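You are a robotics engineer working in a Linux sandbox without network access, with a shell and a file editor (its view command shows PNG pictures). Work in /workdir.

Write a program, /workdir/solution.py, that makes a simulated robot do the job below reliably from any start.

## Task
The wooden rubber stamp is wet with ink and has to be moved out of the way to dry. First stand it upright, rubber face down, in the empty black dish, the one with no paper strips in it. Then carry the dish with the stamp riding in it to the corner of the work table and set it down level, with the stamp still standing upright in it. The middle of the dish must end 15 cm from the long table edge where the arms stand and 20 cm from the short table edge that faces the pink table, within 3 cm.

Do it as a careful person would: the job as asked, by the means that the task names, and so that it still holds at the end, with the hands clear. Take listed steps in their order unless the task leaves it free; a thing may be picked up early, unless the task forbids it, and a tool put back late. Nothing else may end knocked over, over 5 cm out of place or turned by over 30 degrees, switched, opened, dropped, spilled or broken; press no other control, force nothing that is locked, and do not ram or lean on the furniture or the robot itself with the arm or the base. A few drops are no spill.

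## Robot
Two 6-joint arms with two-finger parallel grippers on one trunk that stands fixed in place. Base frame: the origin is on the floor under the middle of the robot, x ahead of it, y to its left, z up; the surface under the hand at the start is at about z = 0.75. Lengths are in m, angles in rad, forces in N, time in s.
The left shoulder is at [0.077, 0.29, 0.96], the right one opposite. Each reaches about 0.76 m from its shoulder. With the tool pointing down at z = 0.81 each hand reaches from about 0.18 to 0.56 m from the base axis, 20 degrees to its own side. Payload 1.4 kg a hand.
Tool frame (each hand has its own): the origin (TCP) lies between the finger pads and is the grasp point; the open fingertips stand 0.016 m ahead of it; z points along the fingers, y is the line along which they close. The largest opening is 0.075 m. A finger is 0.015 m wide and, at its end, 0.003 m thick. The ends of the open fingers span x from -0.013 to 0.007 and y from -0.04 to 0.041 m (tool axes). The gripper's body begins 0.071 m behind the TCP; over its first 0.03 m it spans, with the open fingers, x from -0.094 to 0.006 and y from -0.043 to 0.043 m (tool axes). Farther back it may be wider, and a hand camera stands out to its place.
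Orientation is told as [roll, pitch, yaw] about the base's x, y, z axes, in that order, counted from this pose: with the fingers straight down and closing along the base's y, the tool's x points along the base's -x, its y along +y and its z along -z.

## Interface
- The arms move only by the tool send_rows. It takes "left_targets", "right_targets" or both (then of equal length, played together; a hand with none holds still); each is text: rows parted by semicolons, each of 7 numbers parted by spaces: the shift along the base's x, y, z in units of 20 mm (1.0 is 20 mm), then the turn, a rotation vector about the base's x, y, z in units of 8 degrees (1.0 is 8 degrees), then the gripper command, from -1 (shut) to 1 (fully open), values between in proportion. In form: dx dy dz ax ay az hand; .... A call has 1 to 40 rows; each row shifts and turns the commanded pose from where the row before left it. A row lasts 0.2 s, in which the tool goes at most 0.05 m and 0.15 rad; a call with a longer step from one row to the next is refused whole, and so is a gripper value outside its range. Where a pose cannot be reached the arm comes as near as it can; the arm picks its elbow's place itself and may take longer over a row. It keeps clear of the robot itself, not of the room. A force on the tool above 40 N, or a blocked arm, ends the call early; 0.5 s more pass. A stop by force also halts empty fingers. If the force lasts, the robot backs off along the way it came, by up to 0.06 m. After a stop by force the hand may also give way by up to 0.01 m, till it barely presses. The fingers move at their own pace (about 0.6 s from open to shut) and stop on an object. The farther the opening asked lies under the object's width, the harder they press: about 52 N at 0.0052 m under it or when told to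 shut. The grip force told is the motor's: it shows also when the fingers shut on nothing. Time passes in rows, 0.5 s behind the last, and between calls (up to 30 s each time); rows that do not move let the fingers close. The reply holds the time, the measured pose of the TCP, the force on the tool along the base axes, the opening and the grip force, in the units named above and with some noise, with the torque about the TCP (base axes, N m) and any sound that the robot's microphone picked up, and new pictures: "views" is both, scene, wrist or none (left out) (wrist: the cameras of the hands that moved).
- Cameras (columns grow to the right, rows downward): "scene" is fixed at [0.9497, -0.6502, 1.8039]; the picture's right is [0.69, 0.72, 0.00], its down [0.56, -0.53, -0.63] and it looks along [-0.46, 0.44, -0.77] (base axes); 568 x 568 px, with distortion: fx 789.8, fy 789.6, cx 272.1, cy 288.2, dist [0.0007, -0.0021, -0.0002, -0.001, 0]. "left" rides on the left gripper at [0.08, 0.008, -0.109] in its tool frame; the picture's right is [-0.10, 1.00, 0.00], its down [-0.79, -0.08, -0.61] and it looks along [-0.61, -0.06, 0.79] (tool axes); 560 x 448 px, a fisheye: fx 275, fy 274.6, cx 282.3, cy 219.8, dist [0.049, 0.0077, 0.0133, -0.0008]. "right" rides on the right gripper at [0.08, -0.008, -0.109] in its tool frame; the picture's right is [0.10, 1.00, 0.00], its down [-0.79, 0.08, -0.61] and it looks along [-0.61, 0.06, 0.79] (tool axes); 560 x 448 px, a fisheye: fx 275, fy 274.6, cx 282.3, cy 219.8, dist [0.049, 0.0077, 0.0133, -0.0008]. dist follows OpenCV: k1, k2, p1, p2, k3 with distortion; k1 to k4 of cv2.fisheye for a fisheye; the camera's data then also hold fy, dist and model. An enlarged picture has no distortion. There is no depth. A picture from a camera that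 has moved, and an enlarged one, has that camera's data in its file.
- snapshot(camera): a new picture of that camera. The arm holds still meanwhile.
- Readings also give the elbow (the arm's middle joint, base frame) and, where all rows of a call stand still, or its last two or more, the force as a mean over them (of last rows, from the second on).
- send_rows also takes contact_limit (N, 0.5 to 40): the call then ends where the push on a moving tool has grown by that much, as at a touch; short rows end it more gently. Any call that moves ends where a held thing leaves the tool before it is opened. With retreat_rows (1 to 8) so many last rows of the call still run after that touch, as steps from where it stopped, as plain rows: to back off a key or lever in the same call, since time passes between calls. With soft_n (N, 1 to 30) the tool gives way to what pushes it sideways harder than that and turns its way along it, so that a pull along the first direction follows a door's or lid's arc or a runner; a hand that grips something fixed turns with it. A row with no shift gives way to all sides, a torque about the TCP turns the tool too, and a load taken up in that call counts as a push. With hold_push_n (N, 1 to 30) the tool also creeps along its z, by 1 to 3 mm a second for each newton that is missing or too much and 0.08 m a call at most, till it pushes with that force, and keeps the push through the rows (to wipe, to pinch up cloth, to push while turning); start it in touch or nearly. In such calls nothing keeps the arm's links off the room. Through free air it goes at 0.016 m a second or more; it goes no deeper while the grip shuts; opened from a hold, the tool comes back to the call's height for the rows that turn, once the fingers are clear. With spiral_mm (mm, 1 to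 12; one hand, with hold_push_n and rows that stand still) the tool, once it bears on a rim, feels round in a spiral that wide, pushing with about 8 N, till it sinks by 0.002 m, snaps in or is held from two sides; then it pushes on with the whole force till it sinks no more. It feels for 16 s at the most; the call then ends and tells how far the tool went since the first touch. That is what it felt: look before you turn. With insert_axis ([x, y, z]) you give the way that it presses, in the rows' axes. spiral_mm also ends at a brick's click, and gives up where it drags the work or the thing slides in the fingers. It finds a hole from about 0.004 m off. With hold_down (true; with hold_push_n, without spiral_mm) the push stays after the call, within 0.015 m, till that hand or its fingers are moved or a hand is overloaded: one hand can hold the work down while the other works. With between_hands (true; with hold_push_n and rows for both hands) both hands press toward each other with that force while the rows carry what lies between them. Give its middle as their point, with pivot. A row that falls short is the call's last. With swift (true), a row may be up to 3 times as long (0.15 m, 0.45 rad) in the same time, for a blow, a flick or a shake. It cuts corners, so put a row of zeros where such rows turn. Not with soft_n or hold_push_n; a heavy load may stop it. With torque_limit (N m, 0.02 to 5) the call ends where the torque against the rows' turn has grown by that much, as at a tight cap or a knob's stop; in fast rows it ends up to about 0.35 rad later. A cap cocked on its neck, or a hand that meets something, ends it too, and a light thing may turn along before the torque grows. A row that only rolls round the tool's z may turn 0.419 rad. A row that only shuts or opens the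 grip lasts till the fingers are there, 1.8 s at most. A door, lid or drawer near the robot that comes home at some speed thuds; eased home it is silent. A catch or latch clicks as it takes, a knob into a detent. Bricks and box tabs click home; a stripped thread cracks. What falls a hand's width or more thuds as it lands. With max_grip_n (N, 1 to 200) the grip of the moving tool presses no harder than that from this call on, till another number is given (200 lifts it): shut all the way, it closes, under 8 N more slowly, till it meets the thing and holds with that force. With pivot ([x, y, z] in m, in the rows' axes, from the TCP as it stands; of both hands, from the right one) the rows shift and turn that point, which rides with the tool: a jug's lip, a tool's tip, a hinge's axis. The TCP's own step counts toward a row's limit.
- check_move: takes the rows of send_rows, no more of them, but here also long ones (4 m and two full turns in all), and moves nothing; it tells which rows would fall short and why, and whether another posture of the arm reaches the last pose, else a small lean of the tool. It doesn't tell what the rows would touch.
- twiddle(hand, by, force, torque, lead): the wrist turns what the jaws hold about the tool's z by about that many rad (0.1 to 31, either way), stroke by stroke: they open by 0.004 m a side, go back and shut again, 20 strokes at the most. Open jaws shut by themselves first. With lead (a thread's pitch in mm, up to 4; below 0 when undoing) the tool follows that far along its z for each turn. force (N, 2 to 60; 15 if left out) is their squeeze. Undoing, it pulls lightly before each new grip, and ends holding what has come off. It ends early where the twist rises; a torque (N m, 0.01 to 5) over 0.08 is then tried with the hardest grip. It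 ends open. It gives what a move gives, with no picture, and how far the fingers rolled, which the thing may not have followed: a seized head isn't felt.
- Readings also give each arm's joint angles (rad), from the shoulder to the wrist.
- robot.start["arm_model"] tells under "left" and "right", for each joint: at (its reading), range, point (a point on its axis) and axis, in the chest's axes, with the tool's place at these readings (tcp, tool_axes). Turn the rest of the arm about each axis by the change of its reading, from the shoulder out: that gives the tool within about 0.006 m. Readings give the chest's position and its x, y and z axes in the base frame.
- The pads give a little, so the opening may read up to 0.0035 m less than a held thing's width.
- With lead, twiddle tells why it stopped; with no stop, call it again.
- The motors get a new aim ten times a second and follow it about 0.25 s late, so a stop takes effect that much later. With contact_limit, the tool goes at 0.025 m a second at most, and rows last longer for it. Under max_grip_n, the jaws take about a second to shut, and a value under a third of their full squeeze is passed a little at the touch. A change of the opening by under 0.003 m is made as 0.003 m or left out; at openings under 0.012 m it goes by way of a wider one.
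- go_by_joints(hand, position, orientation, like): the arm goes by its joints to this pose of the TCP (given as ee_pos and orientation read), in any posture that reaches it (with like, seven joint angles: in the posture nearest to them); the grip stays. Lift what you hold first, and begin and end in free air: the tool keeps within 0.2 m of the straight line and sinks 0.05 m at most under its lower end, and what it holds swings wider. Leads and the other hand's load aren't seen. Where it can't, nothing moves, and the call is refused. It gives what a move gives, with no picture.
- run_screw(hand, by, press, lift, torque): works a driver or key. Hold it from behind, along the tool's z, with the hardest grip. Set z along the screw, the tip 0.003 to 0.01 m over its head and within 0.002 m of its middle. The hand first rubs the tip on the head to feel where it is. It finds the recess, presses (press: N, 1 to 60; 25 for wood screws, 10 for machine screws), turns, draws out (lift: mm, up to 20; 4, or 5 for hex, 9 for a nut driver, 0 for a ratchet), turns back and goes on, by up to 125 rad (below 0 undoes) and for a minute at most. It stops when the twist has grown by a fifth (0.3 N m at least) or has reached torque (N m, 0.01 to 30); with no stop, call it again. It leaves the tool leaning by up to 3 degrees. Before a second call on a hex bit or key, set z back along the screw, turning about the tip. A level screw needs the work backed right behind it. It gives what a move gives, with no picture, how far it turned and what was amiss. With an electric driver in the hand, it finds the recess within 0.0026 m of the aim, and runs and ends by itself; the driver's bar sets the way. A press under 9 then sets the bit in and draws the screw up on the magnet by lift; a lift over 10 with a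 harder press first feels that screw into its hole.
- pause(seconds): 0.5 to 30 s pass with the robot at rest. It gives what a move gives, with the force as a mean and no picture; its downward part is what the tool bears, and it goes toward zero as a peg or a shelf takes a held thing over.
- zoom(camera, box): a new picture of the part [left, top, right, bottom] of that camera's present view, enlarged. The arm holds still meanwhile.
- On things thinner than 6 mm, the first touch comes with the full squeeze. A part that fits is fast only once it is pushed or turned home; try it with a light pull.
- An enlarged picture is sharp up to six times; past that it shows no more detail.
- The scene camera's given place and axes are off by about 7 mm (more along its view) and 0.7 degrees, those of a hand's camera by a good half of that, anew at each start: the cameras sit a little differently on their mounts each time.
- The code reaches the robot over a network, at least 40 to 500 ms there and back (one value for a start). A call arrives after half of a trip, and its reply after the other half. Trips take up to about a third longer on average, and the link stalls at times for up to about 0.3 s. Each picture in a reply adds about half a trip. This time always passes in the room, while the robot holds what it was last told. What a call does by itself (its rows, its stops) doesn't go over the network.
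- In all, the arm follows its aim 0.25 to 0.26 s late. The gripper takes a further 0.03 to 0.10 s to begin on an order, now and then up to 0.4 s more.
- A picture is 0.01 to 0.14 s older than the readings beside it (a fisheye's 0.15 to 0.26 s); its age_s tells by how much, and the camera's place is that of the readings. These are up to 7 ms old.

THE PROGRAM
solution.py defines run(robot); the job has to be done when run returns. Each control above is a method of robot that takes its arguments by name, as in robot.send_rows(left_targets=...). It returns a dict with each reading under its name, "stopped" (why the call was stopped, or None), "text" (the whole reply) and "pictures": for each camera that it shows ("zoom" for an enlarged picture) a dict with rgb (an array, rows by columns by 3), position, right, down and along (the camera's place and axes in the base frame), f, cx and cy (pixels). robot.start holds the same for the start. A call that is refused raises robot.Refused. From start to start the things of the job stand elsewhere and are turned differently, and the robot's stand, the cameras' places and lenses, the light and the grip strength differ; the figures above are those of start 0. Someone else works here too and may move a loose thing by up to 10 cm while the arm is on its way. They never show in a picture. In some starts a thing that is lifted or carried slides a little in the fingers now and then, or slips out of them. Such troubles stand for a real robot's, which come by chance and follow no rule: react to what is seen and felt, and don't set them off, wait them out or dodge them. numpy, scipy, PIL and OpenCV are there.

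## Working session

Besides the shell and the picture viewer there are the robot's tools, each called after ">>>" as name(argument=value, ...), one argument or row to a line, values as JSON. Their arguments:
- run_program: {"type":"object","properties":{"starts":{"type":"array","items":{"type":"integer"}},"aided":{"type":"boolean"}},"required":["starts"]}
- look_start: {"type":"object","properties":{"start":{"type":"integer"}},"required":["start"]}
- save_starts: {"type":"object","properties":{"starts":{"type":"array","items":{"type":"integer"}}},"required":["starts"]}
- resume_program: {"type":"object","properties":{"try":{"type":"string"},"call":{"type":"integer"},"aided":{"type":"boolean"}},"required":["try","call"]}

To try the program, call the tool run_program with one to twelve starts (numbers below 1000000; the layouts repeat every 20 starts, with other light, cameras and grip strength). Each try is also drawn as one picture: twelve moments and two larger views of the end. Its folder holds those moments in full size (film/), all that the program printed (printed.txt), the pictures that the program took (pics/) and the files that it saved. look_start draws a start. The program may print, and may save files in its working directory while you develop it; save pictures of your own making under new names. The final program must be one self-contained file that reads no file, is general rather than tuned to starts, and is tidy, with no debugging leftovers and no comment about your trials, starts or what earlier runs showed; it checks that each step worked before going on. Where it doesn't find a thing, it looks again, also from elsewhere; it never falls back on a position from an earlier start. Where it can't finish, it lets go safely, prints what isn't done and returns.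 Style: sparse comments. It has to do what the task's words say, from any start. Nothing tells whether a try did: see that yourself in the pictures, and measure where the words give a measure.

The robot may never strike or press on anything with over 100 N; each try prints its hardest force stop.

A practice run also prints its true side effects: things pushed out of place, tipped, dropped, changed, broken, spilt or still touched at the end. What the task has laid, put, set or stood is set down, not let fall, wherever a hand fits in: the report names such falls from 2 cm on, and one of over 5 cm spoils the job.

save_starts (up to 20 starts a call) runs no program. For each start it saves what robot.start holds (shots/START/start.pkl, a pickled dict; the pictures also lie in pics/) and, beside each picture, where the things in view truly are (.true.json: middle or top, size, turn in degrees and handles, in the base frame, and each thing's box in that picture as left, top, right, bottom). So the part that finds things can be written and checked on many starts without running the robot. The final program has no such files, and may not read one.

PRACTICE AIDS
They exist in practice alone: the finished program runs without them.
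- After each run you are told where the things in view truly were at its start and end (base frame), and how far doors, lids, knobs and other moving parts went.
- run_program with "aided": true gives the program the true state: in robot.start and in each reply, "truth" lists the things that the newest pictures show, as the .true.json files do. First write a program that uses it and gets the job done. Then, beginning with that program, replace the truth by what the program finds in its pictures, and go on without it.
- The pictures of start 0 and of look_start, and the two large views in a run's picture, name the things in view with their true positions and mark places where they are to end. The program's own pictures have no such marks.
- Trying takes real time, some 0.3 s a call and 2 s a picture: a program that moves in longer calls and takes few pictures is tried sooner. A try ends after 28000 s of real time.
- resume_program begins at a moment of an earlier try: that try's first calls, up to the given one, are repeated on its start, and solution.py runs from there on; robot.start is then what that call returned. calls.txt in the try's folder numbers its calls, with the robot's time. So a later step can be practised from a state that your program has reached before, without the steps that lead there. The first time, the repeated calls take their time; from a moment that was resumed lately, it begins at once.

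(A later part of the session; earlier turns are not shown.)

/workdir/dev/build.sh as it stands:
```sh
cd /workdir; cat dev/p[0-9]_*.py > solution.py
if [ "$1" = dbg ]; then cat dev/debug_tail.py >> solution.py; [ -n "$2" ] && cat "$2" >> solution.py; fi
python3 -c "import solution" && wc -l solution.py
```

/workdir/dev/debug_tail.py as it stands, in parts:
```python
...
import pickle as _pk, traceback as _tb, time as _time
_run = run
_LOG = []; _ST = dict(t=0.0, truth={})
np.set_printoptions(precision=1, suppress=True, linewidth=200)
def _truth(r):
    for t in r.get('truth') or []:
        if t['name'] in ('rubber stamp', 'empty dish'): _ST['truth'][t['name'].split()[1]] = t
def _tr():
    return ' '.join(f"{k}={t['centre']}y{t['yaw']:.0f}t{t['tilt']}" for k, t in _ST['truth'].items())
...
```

View /workdir/runs/008_start0/film.png

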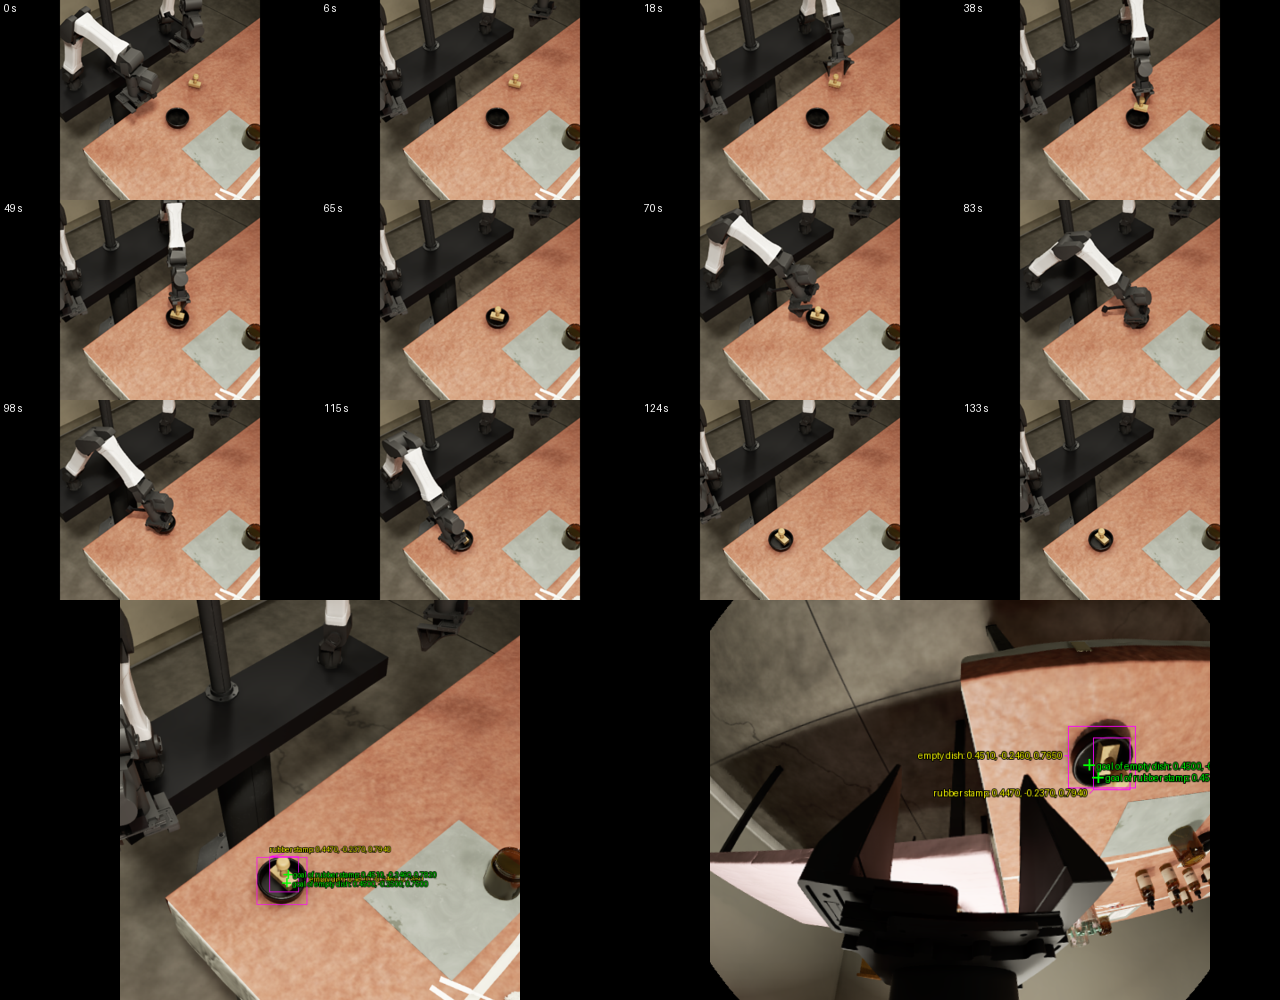

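```bash
cd /workdir; cut -c1-230 runs/008_start0/printed.txt | head -150
```

```text
      #1 3.1 l d[-29.6 310.5 -19.1] a[ 0.8 -8.2 15.7] -> [280.  434.5 969.9] F[0.6, -0.4, -0.2] w0.0751  
      #2 5.7 r d[ -88.7 -217.5   26. ] a[ -1.5  -8.8 -15.6] -> [ 279.9 -436.1  967.2] F[2.8, -1.5, -0.2] w0.0751  
    survey_from_afar #4: ([[473.6 -60.7 750. ] y0 t[0. 0.]], [[383.  162.7 750. ] y28 t[ 0.6 -0.2]], [ 442.5 -260.6  750. ]) stamp=[0.394, 0.181, 0.789]y-153t0 dish=[0.481, -0.045, 0.765]y-94t0
    plan_carry #4: (0.0157, Grip(0.02 right y30 p25 s1), [ 442.5 -260.6  750. ], 0.0000) 
> stand_stamp #4 [[473.6 -60.7 750. ] y0 t[0. 0.]] [[383.  162.7 750. ] y28 t[ 0.6 -0.2]] Grip(0.22 left y-35 p35 s0) Grip(0.02 right y30 p25 s1)
> take_stamp #4 [[383.  162.7 750. ] y28 t[ 0.6 -0.2]] Grip(0.22 left y-35 p35 s0)
      #5 11.5 l d[  80.1 -255.8  -75.9] a[ -5.  -27.3 -50. ] -> [361.4 182.5 896.7] F[-1.0, 1.1, 1.1] w0.0751  
      #6 13.1 l d[0. 0. 0.] a[0. 0. 0.] -> [361.4 182.5 896.6] F[-1.6, 0.7, 0.5] w0.0751  
    see_stamp #7: [[400.8 180.8 748.6] y28 t[ 1.4 -0.3] q0.87] stamp=[0.394, 0.181, 0.789]y-153t0 dish=[0.481, -0.045, 0.765]y-94t0
    skew [-1.4 -0.2  0. ] mount [ 3.5 -1.1  2.8] q0.72 -> [[400.1 177.1 748.5] y28 t[ 0. -0.]]
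      #8 16.4 l d[ 35.4  -3.1 -49.1] a[ 2.  -0.  -0.2] -> [392.7 177.  844.4] F[-3.0, 1.7, 0.6] w0.0751  
      #9 17.5 l d[4.1 2.4 3.1] a[ 0.1 -0.7  0.4] -> [398.2 177.3 848.2] F[-3.3, -0.1, 0.6] w0.0751  
    see_stamp #10: [[398.4 179.2 749.7] y28 t[-0.2 -0.5] q0.94] stamp=[0.394, 0.181, 0.789]y-153t0 dish=[0.481, -0.045, 0.765]y-94t0
    skew [-1.4  0.3  0. ] mount [ 3.5 -1.1  2.8] q0.72 -> [[397.6 179.7 749.7] y28 t[-0. -0.]]
      #11 19.7 l d[ -3.9   4.7 -39.5] a[-0.2 -0.2  0.4] -> [398.3 180.8 813.3] F[0.3, -0.3, 1.8] w0.0751  
      #12 20.9 l d[-4.   1.2 -4.6] a[-0.1  0.4 -0.2] -> [394.2 182.8 807.4] F[-0.3, 0.2, 2.1] w0.0751  
    see_stamp #13: [[397.9 178.5 749.6] y29 t[-0.1 -0.2] q0.97] stamp=[0.394, 0.181, 0.789]y-153t0 dish=[0.481, -0.045, 0.765]y-94t0
    skew [-1.3  0.5  0. ] mount [ 3.1 -1.5  2.9] q0.76 -> [[397.7 178.6 749.6] y29 t[-0. -0.]]
      #14 24.9 l d[0. 0. 0.] a[0. 0. 0.] -> [393.5 183.  806. ] F[-2.2, 0.9, 1.4] w0.0274  
    see_stamp #15: [[398.9 179.4 749.6] y29 t[-0.1 -0.3] q0.95] stamp=[0.395, 0.182, 0.789]y-152t0 dish=[0.481, -0.045, 0.765]y-94t0
    check_stamp #15: [[26.9  0.2 50. ] y112 t[  0.2 -32.5]] 
< take_stamp #15: [[26.9  0.2 50. ] y112 t[  0.2 -32.5]] 
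      #16 27.3 l d[ 0.  0. 43.] a[0. 0. 0.] -> [388.3 184.9 839.8] F[0.1, -0.6, -4.0] w0.0274  
      #17 28.7 l d[ 5.2 -1.9  9.2] a[-0.6 -1.6 -0.1] -> [393.3 183.9 848.4] F[-0.6, -1.2, -2.5] w0.0274  
    see_stamp #18: [[398.8 180.  791.8] y29 t[ 0.2 -0.1] q0.94] stamp=[0.394, 0.182, 0.831]y-152t0 dish=[0.481, -0.045, 0.765]y-94t0
    check_stamp #18: [[26.6 -0.  50.4] y112 t[  0.3 -32.5]] 
> bring_stamp #18 [[26.6 -0.  50.4] y112 t[  0.3 -32.5]] [[473.6 -60.7 750. ] y0 t[0. 0.]] Grip(0.02 right y30 p25 s1)
      #19 31.5 l d[ 20.4 -66.9   1.2] a[-0.2 -0.1  0.2] -> [418.1 118.1 857.1] F[-3.0, 3.0, -0.4] w0.0274  
    see_stamp #20: [[424.5 113.5 801. ] y28 t[-1.1 -1.2] q0.87] stamp=[0.42, 0.119, 0.839]y-153t1 dish=[0.481, -0.045, 0.765]y-94t0
    check_stamp #20: [[26.7 -0.5 50. ] y112 t[ -0.6 -32.4]] 
      #21 34.5 l d[ 18.8 -68.   -7.9] a[0.3 0.4 0.7] -> [436.6  50.6 850.1] F[-2.4, 3.0, -0.2] w0.0274  
    see_stamp #22: [[443.2  45.5 793.4] y30 t[-1.4 -2.3] q0.85] stamp=[0.439, 0.053, 0.831]y-152t1 dish=[0.481, -0.045, 0.765]y-94t0
    check_stamp #22: [[26.3 -0.6 50.9] y112 t[ -0.1 -31.3]] 
    see_dish #22: [[483.1 -46.4 752.6] y-0 t[-0.5  0.2] q0.95] stamp=[0.439, 0.053, 0.831]y-152t1 dish=[0.481, -0.045, 0.765]y-94t0
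    skew [-0.8  0.6  0. ] mount [ 3.1 -1.5  2.9] q0.76 -> [[483.4 -45.6 751.9] y-0 t[-0.  0.]]
      #23 37.7 l d[ 29.3 -65.    1.8] a[0.6 1.8 0.2] -> [466.9 -14.6 852.8] F[-3.8, 4.2, -0.9] w0.0274  
    see_stamp #24: [[472.1 -17.7 795.7] y31 t[0.7 0.2] q0.86] stamp=[0.469, -0.011, 0.833]y-152t1 dish=[0.481, -0.045, 0.765]y-94t0
    check_stamp #24: [[26.5 -0.3 50.9] y111 t[ -0.1 -32.2]] 
    see_dish #24: [[482.3 -49.  752.5] y-0 t[-0.4 -0.7] q0.73] stamp=[0.469, -0.011, 0.833]y-152t1 dish=[0.481, -0.045, 0.765]y-94t0
    skew [-0.9  1.4  0. ] mount [ 3.1 -1.5  2.9] q0.76 -> [[481.  -48.3 752.1] y-0 t[-0. -0.]]
      #25 39.8 l d[  5.7 -24.6  -0.7] a[-1.2 -0.9 -0.6] -> [471.7 -37.3 851.8] F[-2.9, 4.2, 0.8] w0.0274  
    see_stamp #26: [[476.6 -40.5 795. ] y29 t[ 0.5 -0.3] q0.88] stamp=[0.474, -0.034, 0.831]y-152t1 dish=[0.481, -0.045, 0.765]y-94t0
    check_stamp #26: [[26.8  0.1 50.4] y112 t[  0.6 -32. ]] 
    see_dish #26: [[480.5 -48.6 753.3] y0 t[ 0.  -0.3] q0.80] stamp=[0.474, -0.034, 0.831]y-152t1 dish=[0.481, -0.045, 0.765]y-94t0
    skew [-1.1  1.6 -0. ] mount [ 3.1 -1.5  2.9] q0.76 -> [[480.  -48.6 753.2] y0 t[ 0. -0.]]
      #27 41.5 l d[ 0.6 -2.5  1.2] a[-0.5 -0.1  0.6] -> [472.1 -40.7 853.1] F[0.6, 0.5, -0.5] w0.0274  
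    see_stamp #28: [[476.5 -44.2 796. ] y30 t[ 0.2 -0. ] q0.88] stamp=[0.474, -0.038, 0.832]y-152t1 dish=[0.481, -0.045, 0.765]y-94t0
    check_stamp #28: [[27.2 -0.1 50.5] y112 t[  0.6 -32.1]] 
    see_dish #28: [[479.7 -48.5 753.6] y0 t[0.2 0. ] q0.83] stamp=[0.474, -0.038, 0.832]y-152t1 dish=[0.481, -0.045, 0.765]y-94t0
    skew [-1.3  1.5 -0. ] mount [ 3.1 -1.5  2.9] q0.76 -> [[479.8 -48.8 753.6] y0 t[0. 0.]]
      #29 43.3 l d[  0.3   0.8 -11.4] a[ 0.   0.1 -0.2] -> [474.8 -41.5 844.5] F[-5.4, 5.3, 0.4] w0.0274  
      #30 44.4 l d[-2.4  1.6 -2.8] a[ 0.3  0.3 -0.2] -> [472.8 -41.3 842.7] F[4.0, -3.2, 0.1] w0.0274  
    see_stamp #31: [[476.5 -44.4 785.2] y30 t[-0.2 -0.5] q0.88] stamp=[0.475, -0.038, 0.821]y-152t1 dish=[0.481, -0.045, 0.765]y-94t0
    check_stamp #31: [[28.4  0.1 50.2] y113 t[  0.8 -31.8]] 
    see_dish #31: [[479.8 -48.8 753.5] y0 t[-0.1  0. ] q0.81] stamp=[0.475, -0.038, 0.821]y-152t1 dish=[0.481, -0.045, 0.765]y-94t0
    skew [-1.1  1.5  0. ] mount [ 3.1 -1.5  2.9] q0.76 -> [[479.9 -48.6 753.5] y0 t[-0.  0.]]
      #32 46.3 l d[  0.9   0.7 -16.6] a[0.1 0.6 0.4] -> [472.7 -40.  825.8] F[-0.4, 0.3, 0.3] w0.0274  
    see_stamp #33: [[476.6 -43.7 769.5] y30 t[-1.6 -0.9] q0.84] stamp=[0.474, -0.038, 0.805]y-152t1 dish=[0.481, -0.045, 0.765]y-94t0
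    check_stamp #33: [[26.5 -0.3 49.9] y112 t[ -0.2 -30.1]] 
    see_dish #33: [[481.  -47.7 753.1] y0 t[-0. -0.] q0.84] stamp=[0.474, -0.038, 0.805]y-152t1 dish=[0.481, -0.045, 0.765]y-94t0
    skew [-1.1  1.5  0. ] mount [ 3.1 -1.5  2.9] q0.76 -> [[481.  -47.7 753.1] y0 t[-0. -0.]]
< bring_stamp #33: (0.0114, [[26.5 -0.3 49.9] y112 t[ -0.2 -30.1]], [[481.  -47.7 753.1] y0 t[-0. -0.]]) 
> lower #33 0.0114
      #34 47.9 l d[ 0.  0. -3.] a[0. 0. 0.] -> [473.2 -40.5 823.8] F[1.8, -1.3, 0.9] w0.0274  
      #35 49.3 l d[ 0.  0. -3.] a[0. 0. 0.] -> [473.4 -40.9 821.2] F[0.2, -0.4, 2.1] w0.0274  
      #36 50.4 l d[ 0.  0. -3.] a[0. 0. 0.] -> [473.1 -40.5 817.3] F[1.0, 0.2, 1.2] w0.0274  
      #37 51.5 l d[ 0.  0. -3.] a[0. 0. 0.] -> [473.3 -40.8 815.1] F[0.5, -0.4, 1.5] w0.0274  
      #38 52.7 l d[ 0.  0. -3.] a[0. 0. 0.] -> [473.2 -41.6 814.5] F[-0.3, -0.2, 2.4] w0.0274  
      #39 53.8 l d[ 0.  0. -3.] a[0. 0. 0.] -> [474.1 -41.1 814.2] F[0.2, -0.7, 3.5] w0.0274  
< lower #39: None 
      #40 55.8 l d[0. 0. 0.] a[0. 0. 0.] -> [473.8 -41.8 809.8] F[0.0, -0.6, 1.3] w0.0745  
      #41 58.1 l d[-7.5  5.  60. ] a[-0.  0.  0.] -> [463.8 -33.7 852.6] F[0.5, -0.8, -2.6] w0.0745  
    see_stamp #42: [[477.  -44.4 758.9] y30 t[-0.6 -1.3] q0.80] stamp=[0.475, -0.039, 0.794]y-152t0 dish=[0.481, -0.045, 0.765]y-94t0
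    see_dish #42: [[480.9 -48.3 753.3] y0 t[0. 0.] q0.84] stamp=[0.475, -0.039, 0.794]y-152t0 dish=[0.481, -0.045, 0.765]y-94t0
    skew [-1.1  1.5 -0. ] mount [ 3.  -1.4  3.4] q0.92 -> [[480.9 -48.4 753.3] y0 t[0. 0.]]
< stand_stamp #42: None 
      #43 60.0 l d[ 0.   0.  17.4] a[0. 0. 0.] -> [464.2 -34.2 870.2] F[2.2, -1.0, -1.2] w0.0745  
      #44 64.6 l d[-182.5  470.1   99.8] a[ 5.  24.7 49.7] -> [283.4 432.1 979.2] F[-1.4, -1.3, -1.2] w0.0745  
    survey_from_afar #46: ([[473.7 -60.8 750. ] y0 t[0. 0.]], [[466.6 -53.9 755. ] y29 t[0.7 0.8]], [ 442.5 -260.6  750. ]) stamp=[0.475, -0.039, 0.794]y-152t0 dish=[0.481, -0.045, 0.765]y-94t0
    plan_carry #46: (0.0157, Grip(0.02 right y30 p25 s1), [ 442.5 -260.6  750. ], 0.0000) 
> carry_dish #46 [[473.7 -60.8 750. ] y0 t[0. 0.]] [[466.6 -53.9 755. ] y29 t[0.7 0.8]] Grip(0.02 right y30 p25 s1) [ 442.5 -260.6  750. ] 0.0000
> take_dish #46 [[473.7 -60.8 750. ] y0 t[0. 0.]] [[466.6 -53.9 755. ] y29 t[0.7 0.8]] Grip(0.02 right y30 p25 s1)
      #47 70.2 r d[179.8 309.5 -81.2] a[  2.3 -17.3  45.3] -> [ 457.4 -128.7  888.4] F[-4.2, -2.4, -0.4] w0.0751  
      #48 71.8 r d[0. 0. 0.] a[0. 0. 0.] -> [ 457.5 -128.6  888.5] F[-4.1, -2.1, -0.7] w0.0751  
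    see_stamp #49: [[470.9 -46.4 746.3] y30 t[-1.   0.6] q0.54] stamp=[0.475, -0.039, 0.794]y-152t0 dish=[0.481, -0.045, 0.765]y-94t0
    see_dish #49: [[475.5 -54.2 740.4] y0 t[-2.7  1.2] q0.85] stamp=[0.475, -0.039, 0.794]y-152t0 dish=[0.481, -0.045, 0.765]y-94t0
    skew [ 2.  -2.2  0. ] mount [ 2.5 -1.1 -0.2] q0.95 -> [[478.7 -47.3 744.5] y0 t[-0.  0.]]
      #50 74.8 r d[0. 0. 0.] a[0. 0. 0.] -> [ 459.9 -127.1  889.6] F[-3.4, -2.1, -0.8] w0.0203  
      #51 77.3 r d[ 30.8  29.  -59.1] a[-3.3  1.4  0.4] -> [ 491.  -100.1  832.6] F[-3.7, -1.1, 1.0] w0.0203  
      #52 78.5 r d[-0.3  2.  -2.1] a[-0.  -0.  -0.2] -> [490.7 -97.6 830.1] F[-3.7, -3.0, -0.4] w0.0203  
    see_stamp #53: [[475.3 -41.1 751.1] y30 t[ 1.  -0.7] q0.86] stamp=[0.475, -0.039, 0.794]y-152t0 dish=[0.481, -0.045, 0.765]y-94t0
    see_dish #53: [[479.2 -49.3 746.4] y0 t[-0.   0.1] q0.88] stamp=[0.475, -0.039, 0.794]y-152t0 dish=[0.481, -0.045, 0.765]y-94t0
    skew [ 2.  -2.3  0. ] mount [ 2.5 -1.1 -0.2] q0.95 -> [[479.3 -49.3 746.4] y0 t[-0.  0.]]
      #54 80.7 r d[  8.4   2.1 -27.7] a[-0.  -0.  -0.3] -> [499.7 -93.9 803.2] F[-8.8, -3.9, 1.1] w0.0203  
    see_stamp #55: [[475.1 -42.4 751.4] y30 t[ 0.9 -0.4] q0.91] stamp=[0.475, -0.039, 0.794]y-152t0 dish=[0.481, -0.045, 0.765]y-94t0
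    see_dish #55: [[479.6 -50.  745.9] y0 t[0.1 0.1] q0.86] stamp=[0.475, -0.039, 0.794]y-152t0 dish=[0.481, -0.045, 0.765]y-94t0
    skew [ 1.9 -2.3  0. ] mount [ 2.5 -1.1 -0.2] q0.95 -> [[479.6 -50.1 745.8] y0 t[0. 0.]]
      #56 82.9 r d[ -0.2  -2.5 -31.4] a[-0.1  0.6  0.1] -> [500.5 -95.2 774.2] F[-3.3, -0.6, 1.6] w0.0203  
      #57 84.1 r d[-1.  -1.2 -2.4] a[0.1 0.  0.3] -> [501.5 -95.3 773.3] F[-0.4, 0.7, 2.3] w0.0203  
      #58 85.3 r d[-2.  -1.1 -1.5] a[ 0.1  0.4 -0.1] -> [498.1 -96.5 769.7] F[-2.1, 0.4, 1.5] w0.0203  
      #59 86.5 r d[1.4 0.1 2.1] a[-0.  -0.  -0.2] -> [497.4 -96.8 769.5] F[-4.6, -2.1, 0.9] w0.0203  
      #60 87.6 r d[2.1 0.4 2.3] a[ 0.2 -0.4 -0.1] -> [498.9 -96.6 770.7] F[-1.1, -0.7, 0.7] w0.0203  
    see_stamp #61: [[475.9 -44.2 752. ] y29 t[ 1.2 -0.4] q0.89] stamp=[0.475, -0.039, 0.794]y-152t0 dish=[0.481, -0.045, 0.765]y-94t0
    see_dish #61: [[480.9 -51.6 745.9] y0 t[ 0.4 -0.2] q0.92] stamp=[0.475, -0.039, 0.794]y-152t0 dish=[0.481, -0.045, 0.765]y-94t0
    skew [ 1.6 -2.  -0. ] mount [ 2.5 -1.1 -0.2] q0.95 -> [[480.8 -51.8 745.7] y0 t[ 0. -0.]]
      #62 90.1 r d[0. 0. 0.] a[0. 0. 0.] -> [500.1 -94.8 771.8] F[-2.0, -0.4, 0.9] w0.0059  
    see_dish #63: [[478.  -53.3 745.9] y-1 t[-0.3 -0.3] q0.85] stamp=[0.47, -0.041, 0.794]y-144t1 dish=[0.478, -0.047, 0.765]y-88t1
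    check_dish #63: [[ 9.7 46.8 24.5] y-148 t[ -0.8 -24. ]] 
< take_dish #63: ([[ 9.7 46.8 24.5] y-148 t[ -0.8 -24. ]], [[-4.9  7.5  6.1] y28 t[ 0.8 -0.2]], [ 5.  13.5 -0. ]) 
      #64 92.4 r d[ 0.  0. 28.] a[0. 0. 0.] -> [ 489.6 -102.1  779. ] F[0.2, 0.1, -3.7] w0.0058  
      #65 94.4 r d[10.5  7.3 20.8] a[ 1.9 -2.6  0. ] -> [500.7 -96.5 800. ] F[-0.6, 0.4, -4.8] w0.0058  
    see_dish #66: [[478.8 -56.8 772.6] y2 t[-2.8 -2.1] q0.92] stamp=[0.47, -0.043, 0.819]y-143t3 dish=[0.479, -0.05, 0.791]y-87t3
    check_dish #66: [[10.7 45.4 25.1] y-148 t[ -3.3 -23.3]] 
      #67 97.6 r d[-21.3 -84.2  -1.5] a[  2.9   1.7 -12.6] -> [ 482.6 -177.   803.8] F[3.2, 0.8, -4.3] w0.0056  
    see_dish #68: [[ 470.  -132.5  777.6] y-11 t[ 0.2 -2.1] q0.85] stamp=[0.464, -0.121, 0.826]y-157t2 dish=[0.471, -0.127, 0.797]y-101t2
    check_dish #68: [[10.5 44.9 26.5] y-149 t[ -3.3 -21.9]] 
      #69 100.8 r d[-24.1 -80.3  -4. ] a[  0.    2.1 -12.2] -> [ 459.6 -255.8  802. ] F[6.3, 1.4, -3.9] w0.0049  
    see_dish #70: [[ 457.7 -208.6  776. ] y-24 t[ 0.9 -2. ] q0.74] stamp=[0.455, -0.198, 0.824]y-174t2 dish=[0.46, -0.206, 0.795]y-118t2
    check_dish #70: [[ 9.  45.6 27.3] y-149 t[ -2.7 -20.3]] 
      #71 103.3 r d[-13.6 -38.3  -1.5] a[-0.8  2.1 -5.5] -> [ 446.7 -292.7  801.8] F[3.4, 0.2, -3.6] w0.0049  
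    see_dish #72: [[ 448.3 -245.4  774.9] y-29 t[0.6 0.1] q0.80] stamp=[0.448, -0.235, 0.823]y-179t0 dish=[0.452, -0.244, 0.794]y-124t0
    check_dish #72: [[ 9.2 45.9 27.9] y-149 t[ -2.3 -20.7]] 
      #73 105.2 r d[ -0.    0.3 -16.5] a[-0.6 -0.1  0. ] -> [ 448.9 -293.3  793.1] F[-0.1, -0.1, -0.1] w0.0049  
      #74 106.6 r d[-2.2  0.9 -7.8] a[-0.1  0.7  0.2] -> [ 444.2 -293.2  784.4] F[-1.0, 0.1, -0.5] w0.0049  
> lower #74 0.0112
      #75 107.8 r d[ 0.  0. -3.] a[0. 0. 0.] -> [ 444.5 -293.2  782.2] F[-0.7, -0.5, 0.2] w0.0049  
      #76 108.9 r d[ 0.  0. -3.] a[0. 0. 0.] -> [ 445.5 -292.7  780. ] F[0.1, 0.5, -0.2] w0.0049  
      #77 110.1 r d[ 0.  0. -3.] a[0. 0. 0.] -> [ 445.5 -293.3  776.7] F[-0.1, -0.5, 0.4] w0.0049  
      #78 111.2 r d[ 0.  0. -3.] a[0. 0. 0.] -> [ 445.3 -293.6  774. ] F[-0.1, -0.1, 0.3] w0.0049  
      #79 112.4 r d[ 0.  0. -3.] a[0. 0. 0.] -> [ 445.3 -292.7  772.7] F[-0.4, -0.3, 1.0] w0.0049  
      #80 113.5 r d[ 0.  0. -3.] a[0. 0. 0.] -> [ 445.4 -292.6  772.5] F[-1.5, -0.9, 3.8] w0.0049  
< lower #80: None 
      #81 115.3 r d[0. 0. 0.] a[0. 0. 0.] -> [ 450.2 -292.8  772.9] F[-1.0, -0.9, 1.1] w0.0178  
      #82 117.6 r d[ 0.  0. 40.] a[0. 0. 0.] -> [ 447.2 -293.3  801.3] F[0.4, -0.8, -2.7] w0.0178  
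      #83 120.0 r d[-9.  0. 60.] a[0. 0. 0.] -> [ 438.4 -292.9  861.9] F[-0.7, -0.5, -2.3] w0.0178  
< carry_dish #83: None 
      #84 121.1 r d[0.  0.  8.1] a[0. 0. 0.] -> [ 438.5 -292.6  869.5] F[-0.4, -1.1, -2.5] w0.0178  
      #85 123.7 r d[-156.9 -143.3  100.5] a[  0.1  13.6 -15.5] -> [ 284.6 -435.4  973.1] F[-0.1, 1.4, -2.0] w0.0178  
    survey_from_afar #87: ([[ 446.1 -259.8  750. ] y0 t[0. 0.]], [[ 441.9 -250.4  755. ] y2 t[0.2 0.6]], [ 442.5 -260.6  750. ]) stamp=[0.447, -0.237, 0.794]y-180t0 dish=[0.451, -0.246, 0.765]y-124t0
      #88 127.5 r d[ 67.9 174.8 -13.1] a[-1.   3.1 16.1] -> [ 350.3 -260.7  962.1] F[-3.7, -1.3, -1.6] w0.0178  
      #89 129.7 r d[0. 0. 0.] a[0. 0. 0.] -> [ 350.4 -260.5  962.2] F[-1.8, -0.6, -0.9] w0.0749  
    skew [ 1.5 -2.3  0. ] mount [ 2.5 -1.1 -0.2] q0.95 -> [[ 446.5 -243.1  746.9] y0 t[0. 0.]]
    survey_by_hand #90: ([[ 446.5 -243.1  750. ] y0 t[0. 0.]], [[ 444.2 -233.9  756.5] y3 t[ 0.5 -0.3]], [ 443.7 -247.   750. ]) stamp=[0.447, -0.237, 0.794]y-180t0 dish=[0.451, -0.246, 0.765]y-124t0
      #91 133.0 r d[ -68.8 -175.4    7.8] a[  1.   -2.  -15.6] -> [ 282.5 -434.4  970.5] F[-1.0, 1.6, -2.3] w0.0749  
Done: the stamp stands in the dish, and the dish at the corner.
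cpu 9 time 133.0
```

```bash
cd /workdir; python3 - <<'E'
s=open('dev/debug_tail.py').read()
s=s.replace("_run = run\n","""_run = run
import builtins as _bi
_OUT = []
def _p(*a): _OUT.append(' '.join(map(str, a)))
def print(*a):
    _p('!!', f"#{_ST.get('n', 0)}", *a); _bi.print(f"#{_ST.get('n', 0)}", *a)
""")
head,tail=s.split("_LOG = []",1)
tail=tail.replace("print(","_p(")
tail=tail.replace("_p('cpu', round(_time.process_time() - t0), 'time', _ST['t'])","_p('cpu', round(_time.process_time() - t0), 'time', _ST['t']); open('debug.txt', 'w').write('\\n'.join(_OUT) + '\\n')")
open('dev/debug_tail.py','w').write(head+"_LOG = []"+tail)
E
tail -5 dev/debug_tail.py; sh dev/build.sh dbg
```

```text
def run(robot):
    t0 = _time.process_time()
    try: _run(_Rec(robot))
    finally:
        _pk.dump(_LOG, open('log.pkl', 'wb')); _p('cpu', round(_time.process_time() - t0), 'time', _ST['t']); open('debug.txt', 'w').write('\n'.join(_OUT) + '\n')
1141 solution.py
```

>>> run_program(
  starts=[1,2,3,4,5,6,7,8,9,10],
  aided=true,
)

```text
start 1: the program ran to its end; ended at 133 s after 89 calls; force stops 0; side effects: none; picture: runs/009_start1/film.png
truly, at the start (base frame, m): rubber stamp middle [0.523, 0.149, 0.789], turned -69.0 degrees; empty dish middle [0.529, -0.001, 0.765], turned 174.0 degrees; work table corner by the pink table top [0.53, -0.2, 0.75], turned -90.0 degrees
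truly, at the end (base frame, m): rubber stamp middle [0.547, -0.2, 0.794], turned -144.0 degrees; empty dish middle [0.546, -0.197, 0.765], turned 151.0 degrees; work table corner by the pink table top [0.53, -0.2, 0.75], turned -90.0 degrees
#89 Done: the stamp stands in the dish, and the dish at the corner.

start 2: the program ran to its end; ended at 179 s after 125 calls; force stops 0; side effects: none; picture: runs/009_start2/film.png
truly, at the start (base frame, m): rubber stamp middle [0.487, 0.137, 0.789], turned 169.0 degrees; empty dish middle [0.376, 0.053, 0.765], turned -97.0 degrees; work table corner by the pink table top [0.43, -0.2, 0.75], turned -90.0 degrees; metal sheet middle [0.729, 0.062, 0.751], turned -93.0 degrees
truly, at the end (base frame, m): rubber stamp middle [0.45, -0.183, 0.794], turned -175.0 degrees; empty dish middle [0.453, -0.19, 0.765], turned -125.0 degrees; work table corner by the pink table top [0.43, -0.2, 0.75], turned -90.0 degrees
truly, parts that move: spray button slides from 0 (shut) to 4 (open) mm: -0 at the start, -0 to -0 on the way, -0 at the end
#76 Looking again, as the dish is sliding out of the fingers.
#125 Done: the stamp stands in the dish, and the dish at the corner.

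start 3: the program ran to its end; ended at 170 s after 129 calls; force stops 0; side effects: none; picture: runs/009_start3/film.png
truly, at the start (base frame, m): rubber stamp middle [0.554, 0.242, 0.789], turned 15.0 degrees; empty dish middle [0.563, 0.141, 0.765], turned 16.0 degrees; work table corner by the pink table top [0.53, -0.15, 0.75], turned -90.0 degrees
truly, at the end (base frame, m): rubber stamp middle [0.539, -0.14, 0.794], turned -10.0 degrees; empty dish middle [0.542, -0.147, 0.765], turned 22.0 degrees; work table corner by the pink table top [0.53, -0.15, 0.75], turned -90.0 degrees
#129 Done: the stamp stands in the dish, and the dish at the corner.

start 4: the program ran to its end; ended at 172 s after 128 calls; force stops 0; side effects: none; picture: runs/009_start4/film.png
truly, at the start (base frame, m): rubber stamp middle [0.538, 0.189, 0.789], turned 60.0 degrees; empty dish middle [0.53, 0.088, 0.765], turned 3.0 degrees; work table corner by the pink table top [0.48, -0.15, 0.75], turned -90.0 degrees
truly, at the end (base frame, m): rubber stamp middle [0.496, -0.14, 0.794], turned 29.0 degrees; empty dish middle [0.497, -0.147, 0.765], turned 7.0 degrees; work table corner by the pink table top [0.48, -0.15, 0.75], turned -90.0 degrees
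truly, parts that move: spray button slides from 0 (shut) to 4 (open) mm: -0 at the start, -0 to -0 on the way, -0 at the end
#70 Looking again, as the right arm stopped: stopped in row 10 (right hand): the held thing left the tool; the commanded pose is now the measured one.
#128 Done: the stamp stands in the dish, and the dish at the corner.

start 5: the program ran to its end; ended at 159 s after 94 calls; force stops 0; side effects: none; picture: runs/009_start5/film.png
truly, at the start (base frame, m): rubber stamp middle [0.371, 0.182, 0.789], turned -59.0 degrees; empty dish middle [0.495, 0.046, 0.765], turned -7.0 degrees; work table corner by the pink table top [0.43, -0.25, 0.75], turned -90.0 degrees; record card middle [0.698, 0.614, 0.751], turned -88.0 degrees
truly, at the end (base frame, m): rubber stamp middle [0.448, -0.242, 0.794], turned -160.0 degrees; empty dish middle [0.446, -0.249, 0.765], turned -25.0 degrees; work table corner by the pink table top [0.43, -0.25, 0.75], turned -90.0 degrees
truly, parts that move: spray button slides from 0 (shut) to 4 (open) mm: -0 at the start, -0 to -0 on the way, -0 at the end
#94 Done: the stamp stands in the dish, and the dish at the corner.

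start 6: the program ran to its end; ended at 149 s after 93 calls; force stops 0; side effects: none; picture: runs/009_start6/film.png
truly, at the start (base frame, m): rubber stamp middle [0.504, 0.276, 0.789], turned 101.0 degrees; empty dish middle [0.522, 0.039, 0.765], turned -48.0 degrees; work table corner by the pink table top [0.53, -0.2, 0.75], turned -90.0 degrees
truly, at the end (base frame, m): rubber stamp middle [0.551, -0.207, 0.794], turned 10.0 degrees; empty dish middle [0.547, -0.202, 0.765], turned -87.0 degrees; work table corner by the pink table top [0.53, -0.2, 0.75], turned -90.0 degrees
truly, parts that move: spray button slides from 0 (shut) to 4 (open) mm: -0 at the start, -0 to -0 on the way, -0 at the end
#93 Done: the stamp stands in the dish, and the dish at the corner.

start 7: the program ran to its end; ended at 132 s after 94 calls; force stops 0; side effects: none; picture: runs/009_start7/film.png
truly, at the start (base frame, m): rubber stamp middle [0.525, 0.187, 0.789], turned -2.0 degrees; empty dish middle [0.41, 0.073, 0.765], turned 172.0 degrees; work table corner by the pink table top [0.48, -0.15, 0.75], turned -90.0 degrees
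truly, at the end (base frame, m): rubber stamp middle [0.494, -0.138, 0.794], turned 9.0 degrees; empty dish middle [0.498, -0.144, 0.765], turned 145.0 degrees; work table corner by the pink table top [0.48, -0.15, 0.75], turned -90.0 degrees
truly, parts that move: spray button slides from 0 (shut) to 4 (open) mm: -0 at the start, -0 to -0 on the way, -0 at the end
#94 Done: the stamp stands in the dish, and the dish at the corner.

start 8: the program ran to its end; ended at 133 s after 88 calls; force stops 0; side effects: none; picture: runs/009_start8/film.png
truly, at the start (base frame, m): rubber stamp middle [0.429, 0.18, 0.789], turned 22.0 degrees; empty dish middle [0.367, 0.027, 0.765], turned 119.0 degrees; work table corner by the pink table top [0.43, -0.2, 0.75], turned -90.0 degrees
truly, at the end (base frame, m): rubber stamp middle [0.436, -0.182, 0.794], turned 20.0 degrees; empty dish middle [0.44, -0.189, 0.765], turned 93.0 degrees; work table corner by the pink table top [0.43, -0.2, 0.75], turned -90.0 degrees
#88 Done: the stamp stands in the dish, and the dish at the corner.

start 9: the program ran to its end; ended at 142 s after 100 calls; force stops 0; side effects: none; picture: runs/009_start9/film.png
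truly, at the start (base frame, m): rubber stamp middle [0.505, 0.261, 0.789], turned -55.0 degrees; empty dish middle [0.554, 0.076, 0.765], turned -131.0 degrees; work table corner by the pink table top [0.48, -0.2, 0.75], turned -90.0 degrees
truly, at the end (base frame, m): rubber stamp middle [0.495, -0.207, 0.794], turned -156.0 degrees; empty dish middle [0.494, -0.201, 0.765], turned 173.0 degrees; work table corner by the pink table top [0.48, -0.2, 0.75], turned -90.0 degrees
truly, parts that move: spray button slides from 0 (shut) to 4 (open) mm: -0 at the start, -0 to -0 on the way, -0 at the end
#100 Done: the stamp stands in the dish, and the dish at the corner.

start 10: the program ran to its end; ended at 120 s after 94 calls; force stops 0; side effects: none; picture: runs/009_start10/film.png
truly, at the start (base frame, m): rubber stamp middle [0.486, 0.101, 0.789], turned 18.0 degrees; empty dish middle [0.544, 0.003, 0.765], turned 86.0 degrees; work table corner by the pink table top [0.48, -0.2, 0.75], turned -90.0 degrees
truly, at the end (base frame, m): rubber stamp middle [0.497, -0.205, 0.794], turned 7.0 degrees; empty dish middle [0.492, -0.201, 0.765], turned 63.0 degrees; work table corner by the pink table top [0.48, -0.2, 0.75], turned -90.0 degrees
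#94 Done: the stamp stands in the dish, and the dish at the corner.
```

```bash
cd /workdir; awk '/take_dish #/{c++} c>=2' runs/009_start2/debug.txt | head -42 | cut -c1-220; echo ------; awk '/take_dish #/{c++} c>=2' runs/009_start4/debug.txt | head -42 | cut -c1-220
```

```text
< take_dish #61: ([[ 8.9 46.8 25. ] y-130 t[ -0.1 -24. ]], [[-4.6  5.   7.5] y31 t[-0.  -0.1]], [-13.5  -6.4   0. ]) 
      #62 86.7 r d[ 0.  0. 28.] a[0. 0. 0.] -> [398.8   6.5 786.5] F[-0.7, -1.0, -2.2] w0.0043  
      #63 88.4 r d[ 8.2  6.8 17.7] a[ 1.4 -2.  -0.1] -> [404.5   9.  797.4] F[-0.1, 0.7, -4.5] w0.0043  
      #64 89.7 r d[2.5 4.3 6.8] a[ 1.2 -0.6  0.1] -> [407.6  12.  804. ] F[-0.3, 0.0, -4.2] w0.0043  
    see_dish #65: [[377.1  44.7 766. ] y4 t[-1.8 -4.8] q0.99] stamp=[0.37, 0.054, 0.807]y-146t5 dish=[0.378, 0.047, 0.779]y-96t5
    check_dish #65: [[12.2 44.8 35.9] y-132 t[ -4.4 -21.8]] 
      #66 92.8 r d[ 20.  -83.1   8.1] a[  2.2   4.7 -10.4] -> [433.2 -66.2 818.9] F[4.0, 2.5, -3.4] w0.0036  
    see_dish #67: [[408.2 -25.  779. ] y-12 t[ 0.4 -2.3] q0.98] stamp=[0.403, -0.017, 0.822]y-157t3 dish=[0.408, -0.023, 0.793]y-107t3
    check_dish #67: [[13.  45.  41.6] y-132 t[ -5.2 -21.3]] 
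      #68 94.8 r d[  1.6   0.3 -17.9] a[-0.4  2.3  0.1] -> [432.2 -66.8 808.4] F[-3.6, -2.1, -1.7] w0.0036  
      #69 96.1 r d[ 2.6  0.9 -7.4] a[-0.3  0.7  0.2] -> [436.5 -65.  801.6] F[-0.7, 0.1, -0.6] w0.0036  
> lower #69 0.0125
      #70 97.2 r d[ 0.  0. -3.] a[0. 0. 0.] -> [436.2 -65.5 799.3] F[-2.6, -1.2, -1.3] w0.0036  
      #71 98.4 r d[ 0.  0. -3.] a[0. 0. 0.] -> [437.4 -64.6 797.5] F[-1.2, -0.1, -1.0] w0.0036  
      #72 99.5 r d[ 0.  0. -3.] a[0. 0. 0.] -> [438.2 -64.  795.5] F[-0.6, -0.1, -0.3] w0.0036  
      #73 100.6 r d[ 0.  0. -3.] a[0. 0. 0.] -> [438.4 -64.3 792. ] F[-4.0, -0.7, 0.8] w0.0036  
      #74 101.8 r d[ 0.  0. -3.] a[0. 0. 0.] -> [438.3 -64.1 789.9] F[-0.3, 1.2, -0.7] w0.0036  
      #75 102.9 r d[ 0.  0. -3.] a[0. 0. 0.] -> [438.2 -63.9 789.4] F[1.2, 0.4, 1.8] w0.0036  
      #76 104.1 r d[ 0.  0. -3.] a[0. 0. 0.] -> [438.5 -64.2 789.2] F[-0.2, -0.7, 2.7] w0.0036  
< lower #76: None 
!! #76 Looking again, as the dish is sliding out of the fingers.
      #77 105.6 r d[0. 0. 0.] a[0. 0. 0.] -> [440.5 -60.7 788.6] F[-2.4, -0.7, 1.5] w0.0178  
      #78 108.6 r d[ 0.   0.  91.4] a[0. 0. 0.] -> [437.5 -62.1 866.7] F[0.1, 0.3, -2.8] w0.0178  
      #79 109.7 r d[0.  0.  3.3] a[0. 0. 0.] -> [437.5 -62.3 869.7] F[0.5, 0.6, -2.3] w0.0178  
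      #80 113.4 r d[-155.8 -373.7  100.3] a[ -8.6  11.6 -51.2] -> [ 283.6 -432.8  978.3] F[-2.1, 2.8, -1.9] w0.0178  
    survey_from_afar #82: ([[425.1 -13.7 750. ] y0 t[0. 0.]], [[419.3  -7.  755. ] y24 t[1.2 0.8]], [ 463.5 -184.   750. ]) stamp=[0.409, -0.015, 0.794]y-157t0 dish=[0.413, -0.021, 0.765]y-108t0
    plan_carry #82: (0.0223, Grip(0.02 right y38 p25 s1), [ 463.5 -184.   750. ], 0.2618) 
> carry_dish #82 [[425.1 -13.7 750. ] y0 t[0. 0.]] [[419.3  -7.  755. ] y24 t[1.2 0.8]] Grip(0.02 right y38 p25 s1) [ 463.5 -184.   750. ] 0.2618
> take_dish #82 [[425.1 -13.7 750. ] y0 t[0. 0.]] [[419.3  -7.  755. ] y24 t[1.2 0.8]] Grip(0.02 right y38 p25 s1)
      #83 118.7 r d[137.  352.  -92.3] a[  2.6 -14.9  52.7] -> [418.4 -85.6 888.2] F[-3.4, -3.1, 0.1] w0.0178  
      #84 120.7 r d[0. 0. 0.] a[0. 0. 0.] -> [419.1 -84.7 888.1] F[-3.1, -1.9, -0.8] w0.0746  
    see_stamp #85: [[408.4 -14.9 755.3] y21 t[ 1.5 -0.4] q0.49] stamp=[0.409, -0.015, 0.794]y-157t0 dish=[0.413, -0.021, 0.765]y-108t0
    see_dish #85: [[411.9 -22.9 748.3] y0 t[-0.8 -0.1] q0.92] stamp=[0.409, -0.015, 0.794]y-157t0 dish=[0.413, -0.021, 0.765]y-108t0
    skew [-2.4 -0.6 -0. ] mount [-1.4 -1.3  1.6] q0.97 -> [[411.6 -20.9 749.2] y0 t[-0. -0.]]
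      #86 124.4 r d[0. 0. 0.] a[0. 0. 0.] -> [420.3 -83.9 888.3] F[-0.7, -1.3, 0.3] w0.0197  
      #87 126.5 r d[ 10.4  14.4 -53.1] a[-0.5  0.2  0.3] -> [433.  -68.4 838. ] F[-2.1, -1.6, 1.4] w0.0197  
      #88 127.6 r d[-2.3 -1.1 -2.8] a[-0.5  0.2 -0.4] -> [431.8 -68.  835.9] F[-0.6, -0.8, 1.9] w0.0197  
    see_stamp #89: [[408.7 -12.2 754.8] y20 t[ 1.9 -0.4] q0.80] stamp=[0.409, -0.015, 0.794]y-157t0 dish=[0.413, -0.021, 0.765]y-108t0
    see_dish #89: [[411.2 -21.6 749.6] y0 t[0.1 0.1] q0.98] stamp=[0.409, -0.015, 0.794]y-157t0 dish=[0.413, -0.021, 0.765]y-108t0
    skew [-2.5 -0.6  0. ] mount [-1.4 -1.3  1.6] q0.97 -> [[411.4 -21.8 749.5] y0 t[0. 0.]]
      #90 129.8 r d[  5.7   3.2 -30.4] a[ 0.1  0.4 -0.1] -> [434.3 -67.1 803.4] F[-2.5, -1.4, 0.7] w0.0197  
      #91 130.9 r d[3.2 2.3 2.1] a[ 0.7 -0.6  0.2] -> [439.  -63.8 804.9] F[-1.2, 0.2, 1.0] w0.0197  
------
< take_dish #65: ([[13.2 48.9 25.5] y-150 t[ -0.6 -32.9]], [[-1.1  6.9  6.9] y24 t[ 0.3 -0.1]], [ 0.6 -5.2  0. ]) 
      #66 84.3 r d[ 0.  0. 28.] a[0. 0. 0.] -> [539.3  36.8 782.9] F[3.6, 2.6, -4.2] w0.0054  
      #67 86.0 r d[ 5.3  3.1 22.8] a[ 0.8 -1.4  0.1] -> [536.7  32.3 794.7] F[-2.4, -3.5, -2.2] w0.0054  
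      #68 87.4 r d[ 7.9  7.6 11. ] a[ 2.5 -2.3  0.2] -> [545.4  38.7 806.8] F[-3.1, -1.4, -3.5] w0.0054  
    see_dish #69: [[528.2  82.1 777.2] y1 t[-2.8 -1.9] q0.93] stamp=[0.526, 0.09, 0.819]y31t4 dish=[0.527, 0.081, 0.791]y10t4
    check_dish #69: [[14.7 46.5 25.9] y-151 t[ -3.4 -32.3]] 
      #70 90.7 r d[-12.9 -81.6  -2.3] a[ 2.8  1.8 -3.5] -> [539.9 -35.8 818.8] F[-1.2, -0.7, -1.0] w0.0 stopped in row 10 (right hand): the held thing left the tool; the commanded pose is now the measured one 
!! #70 Looking again, as the right arm stopped: stopped in row 10 (right hand): the held thing left the tool; the commanded pose is now the measured one.
      #71 92.3 r d[0. 0. 0.] a[0. 0. 0.] -> [539.8 -35.6 818.8] F[-1.5, -0.5, -0.4] w0.0181  
      #72 94.6 r d[ 0.   0.  61.2] a[0. 0. 0.] -> [538.8 -36.  869.4] F[0.3, 0.1, -2.1] w0.0181  
      #73 95.6 r d[0.  0.  0.6] a[0. 0. 0.] -> [538.9 -36.2 871. ] F[1.0, 0.1, -1.5] w0.0181  
      #74 99.8 r d[-257.2 -399.6   99. ] a[ -5.4  27.6 -35.9] -> [ 282.5 -433.9  978.3] F[-2.0, 3.2, -1.6] w0.0181  
    survey_from_afar #76: ([[518.5   9.3 750. ] y0 t[0. 0.]], [[517.6  17.  755. ] y27 t[ 0.8 -0.1]], [ 495.9 -140.6  750. ]) stamp=[0.521, 0.011, 0.794]y27t0 dish=[0.521, 0.004, 0.765]y5t0
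    plan_carry #76: (0.0517, Grip(0.05 right y19 p25 s1), [ 495.9 -140.6  750. ], 0.2618) 
> carry_dish #76 [[518.5   9.3 750. ] y0 t[0. 0.]] [[517.6  17.  755. ] y27 t[ 0.8 -0.1]] Grip(0.05 right y19 p25 s1) [ 495.9 -140.6  750. ] 0.2618
> take_dish #76 [[518.5   9.3 750. ] y0 t[0. 0.]] [[517.6  17.  755. ] y27 t[ 0.8 -0.1]] Grip(0.05 right y19 p25 s1)
      #77 105.4 r d[209.7 381.3 -92.3] a[  0.3 -15.3  34.9] -> [492.7 -53.4 892.4] F[-0.9, -1.5, 0.2] w0.0181  
      #78 107.2 r d[0. 0. 0.] a[0. 0. 0.] -> [492.6 -53.3 892.3] F[-1.2, -1.8, -0.1] w0.0751  
    see_stamp #79: [[518.3  11.4 755.3] y27 t[ 0.4 -0.1] q0.65] stamp=[0.521, 0.011, 0.794]y27t0 dish=[0.521, 0.004, 0.765]y5t0
    see_dish #79: [[516.6   2.4 750.1] y0 t[-0.9  0.6] q0.91] stamp=[0.521, 0.011, 0.794]y27t0 dish=[0.521, 0.004, 0.765]y5t0
    skew [ 0.5 -0.6  0. ] mount [-1.   0.2  2.1] q0.97 -> [[518.    4.6 751.2] y0 t[-0.  0.]]
      #80 110.4 r d[0. 0. 0.] a[0. 0. 0.] -> [492.7 -53.4 892.2] F[-2.9, -2.8, 0.0] w0.0213  
      #81 112.7 r d[ 27.4   5.9 -55. ] a[-1.1  0.7  0. ] -> [516.  -47.2 836.7] F[-5.1, -1.7, -0.1] w0.0213  
      #82 113.7 r d[ 4.1 -0.3  0.5] a[-0.  -0.4  0.1] -> [521.7 -46.4 837.2] F[-5.6, -2.7, 0.3] w0.0213  
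    see_stamp #83: [[521.4  10.9 756.7] y27 t[ 1.3 -0.9] q0.82] stamp=[0.521, 0.011, 0.794]y27t0 dish=[0.521, 0.004, 0.765]y5t0
    see_dish #83: [[519.7   1.8 751.4] y0 t[0.2 0. ] q0.89] stamp=[0.521, 0.011, 0.794]y27t0 dish=[0.521, 0.004, 0.765]y5t0
    skew [ 0.3 -0.5  0. ] mount [-1.   0.2  2.1] q0.97 -> [[519.7   1.5 751.3] y0 t[0. 0.]]
      #84 115.1 r d[ 0.1 -4.2  0.1] a[ 0.1  0.2 -0.3] -> [523.5 -49.8 837.2] F[-1.6, -0.6, 0.5] w0.0213  
    see_stamp #85: [[521.4  10.6 756.5] y27 t[ 1.1 -1. ] q0.86] stamp=[0.521, 0.011, 0.794]y27t0 dish=[0.521, 0.004, 0.765]y5t0
    see_dish #85: [[519.7   1.4 751.2] y0 t[ 0.  -0.1] q0.87] stamp=[0.521, 0.011, 0.794]y27t0 dish=[0.521, 0.004, 0.765]y5t0
    skew [ 0.4 -0.5 -0. ] mount [-1.   0.2  2.1] q0.97 -> [[519.6   1.4 751.2] y0 t[ 0. -0.]]
      #86 117.1 r d[  6.7   2.  -30. ] a[0.2 0.2 0.1] -> [528.3 -49.  807.9] F[-4.6, -2.8, 0.0] w0.0213  
      #87 118.2 r d[ 1.9  1.2 -0.7] a[ 0.3 -0.4  0.2] -> [530.4 -47.7 808.2] F[-5.6, -2.8, 1.0] w0.0213  
    see_stamp #88: [[521.3  11.2 756.7] y27 t[ 1.3 -0.7] q0.83] stamp=[0.521, 0.011, 0.794]y27t0 dish=[0.521, 0.004, 0.765]y5t0
    see_dish #88: [[519.7   2.2 750.9] y0 t[ 0.2 -0. ] q0.87] stamp=[0.521, 0.011, 0.794]y27t0 dish=[0.521, 0.004, 0.765]y5t0
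    skew [ 0.2 -0.4  0. ] mount [-1.   0.2  2.1] q0.97 -> [[519.7   2.  750.8] y0 t[ 0. -0.]]
      #89 120.1 r d[ -0.1   0.4 -31.4] a[ 0.1  0.  -0.1] -> [533.4 -46.6 778.8] F[-2.1, 0.0, 1.1] w0.0213  
      #90 121.2 r d[-3.1 -0.7 -2. ] a[-0.2  0.5  0. ] -> [531.5 -47.2 774.7] F[-0.7, 0.0, 0.9] w0.0213  
      #91 122.2 r d[-1.2 -0.1  2.1] a[-0.   0.4  0.1] -> [529.1 -48.3 774.6] F[-2.5, -0.9, -0.7] w0.0213  
      #92 123.2 r d[1.2 1.  2.2] a[ 0.3 -0.5 -0. ] -> [530.9 -47.3 774.7] F[2.8, 1.1, 0.0] w0.0213  
      #93 124.2 r d[-0.6  0.   2.1] a[-0.   0.  -0.1] -> [529.1 -48.2 772.9] F[3.7, 2.8, -1.3] w0.0213  
    see_stamp #94: [[520.1  10.3 757.8] y26 t[ 0.3 -1.1] q0.89] stamp=[0.52, 0.011, 0.794]y27t0 dish=[0.521, 0.004, 0.765]y5t0
```

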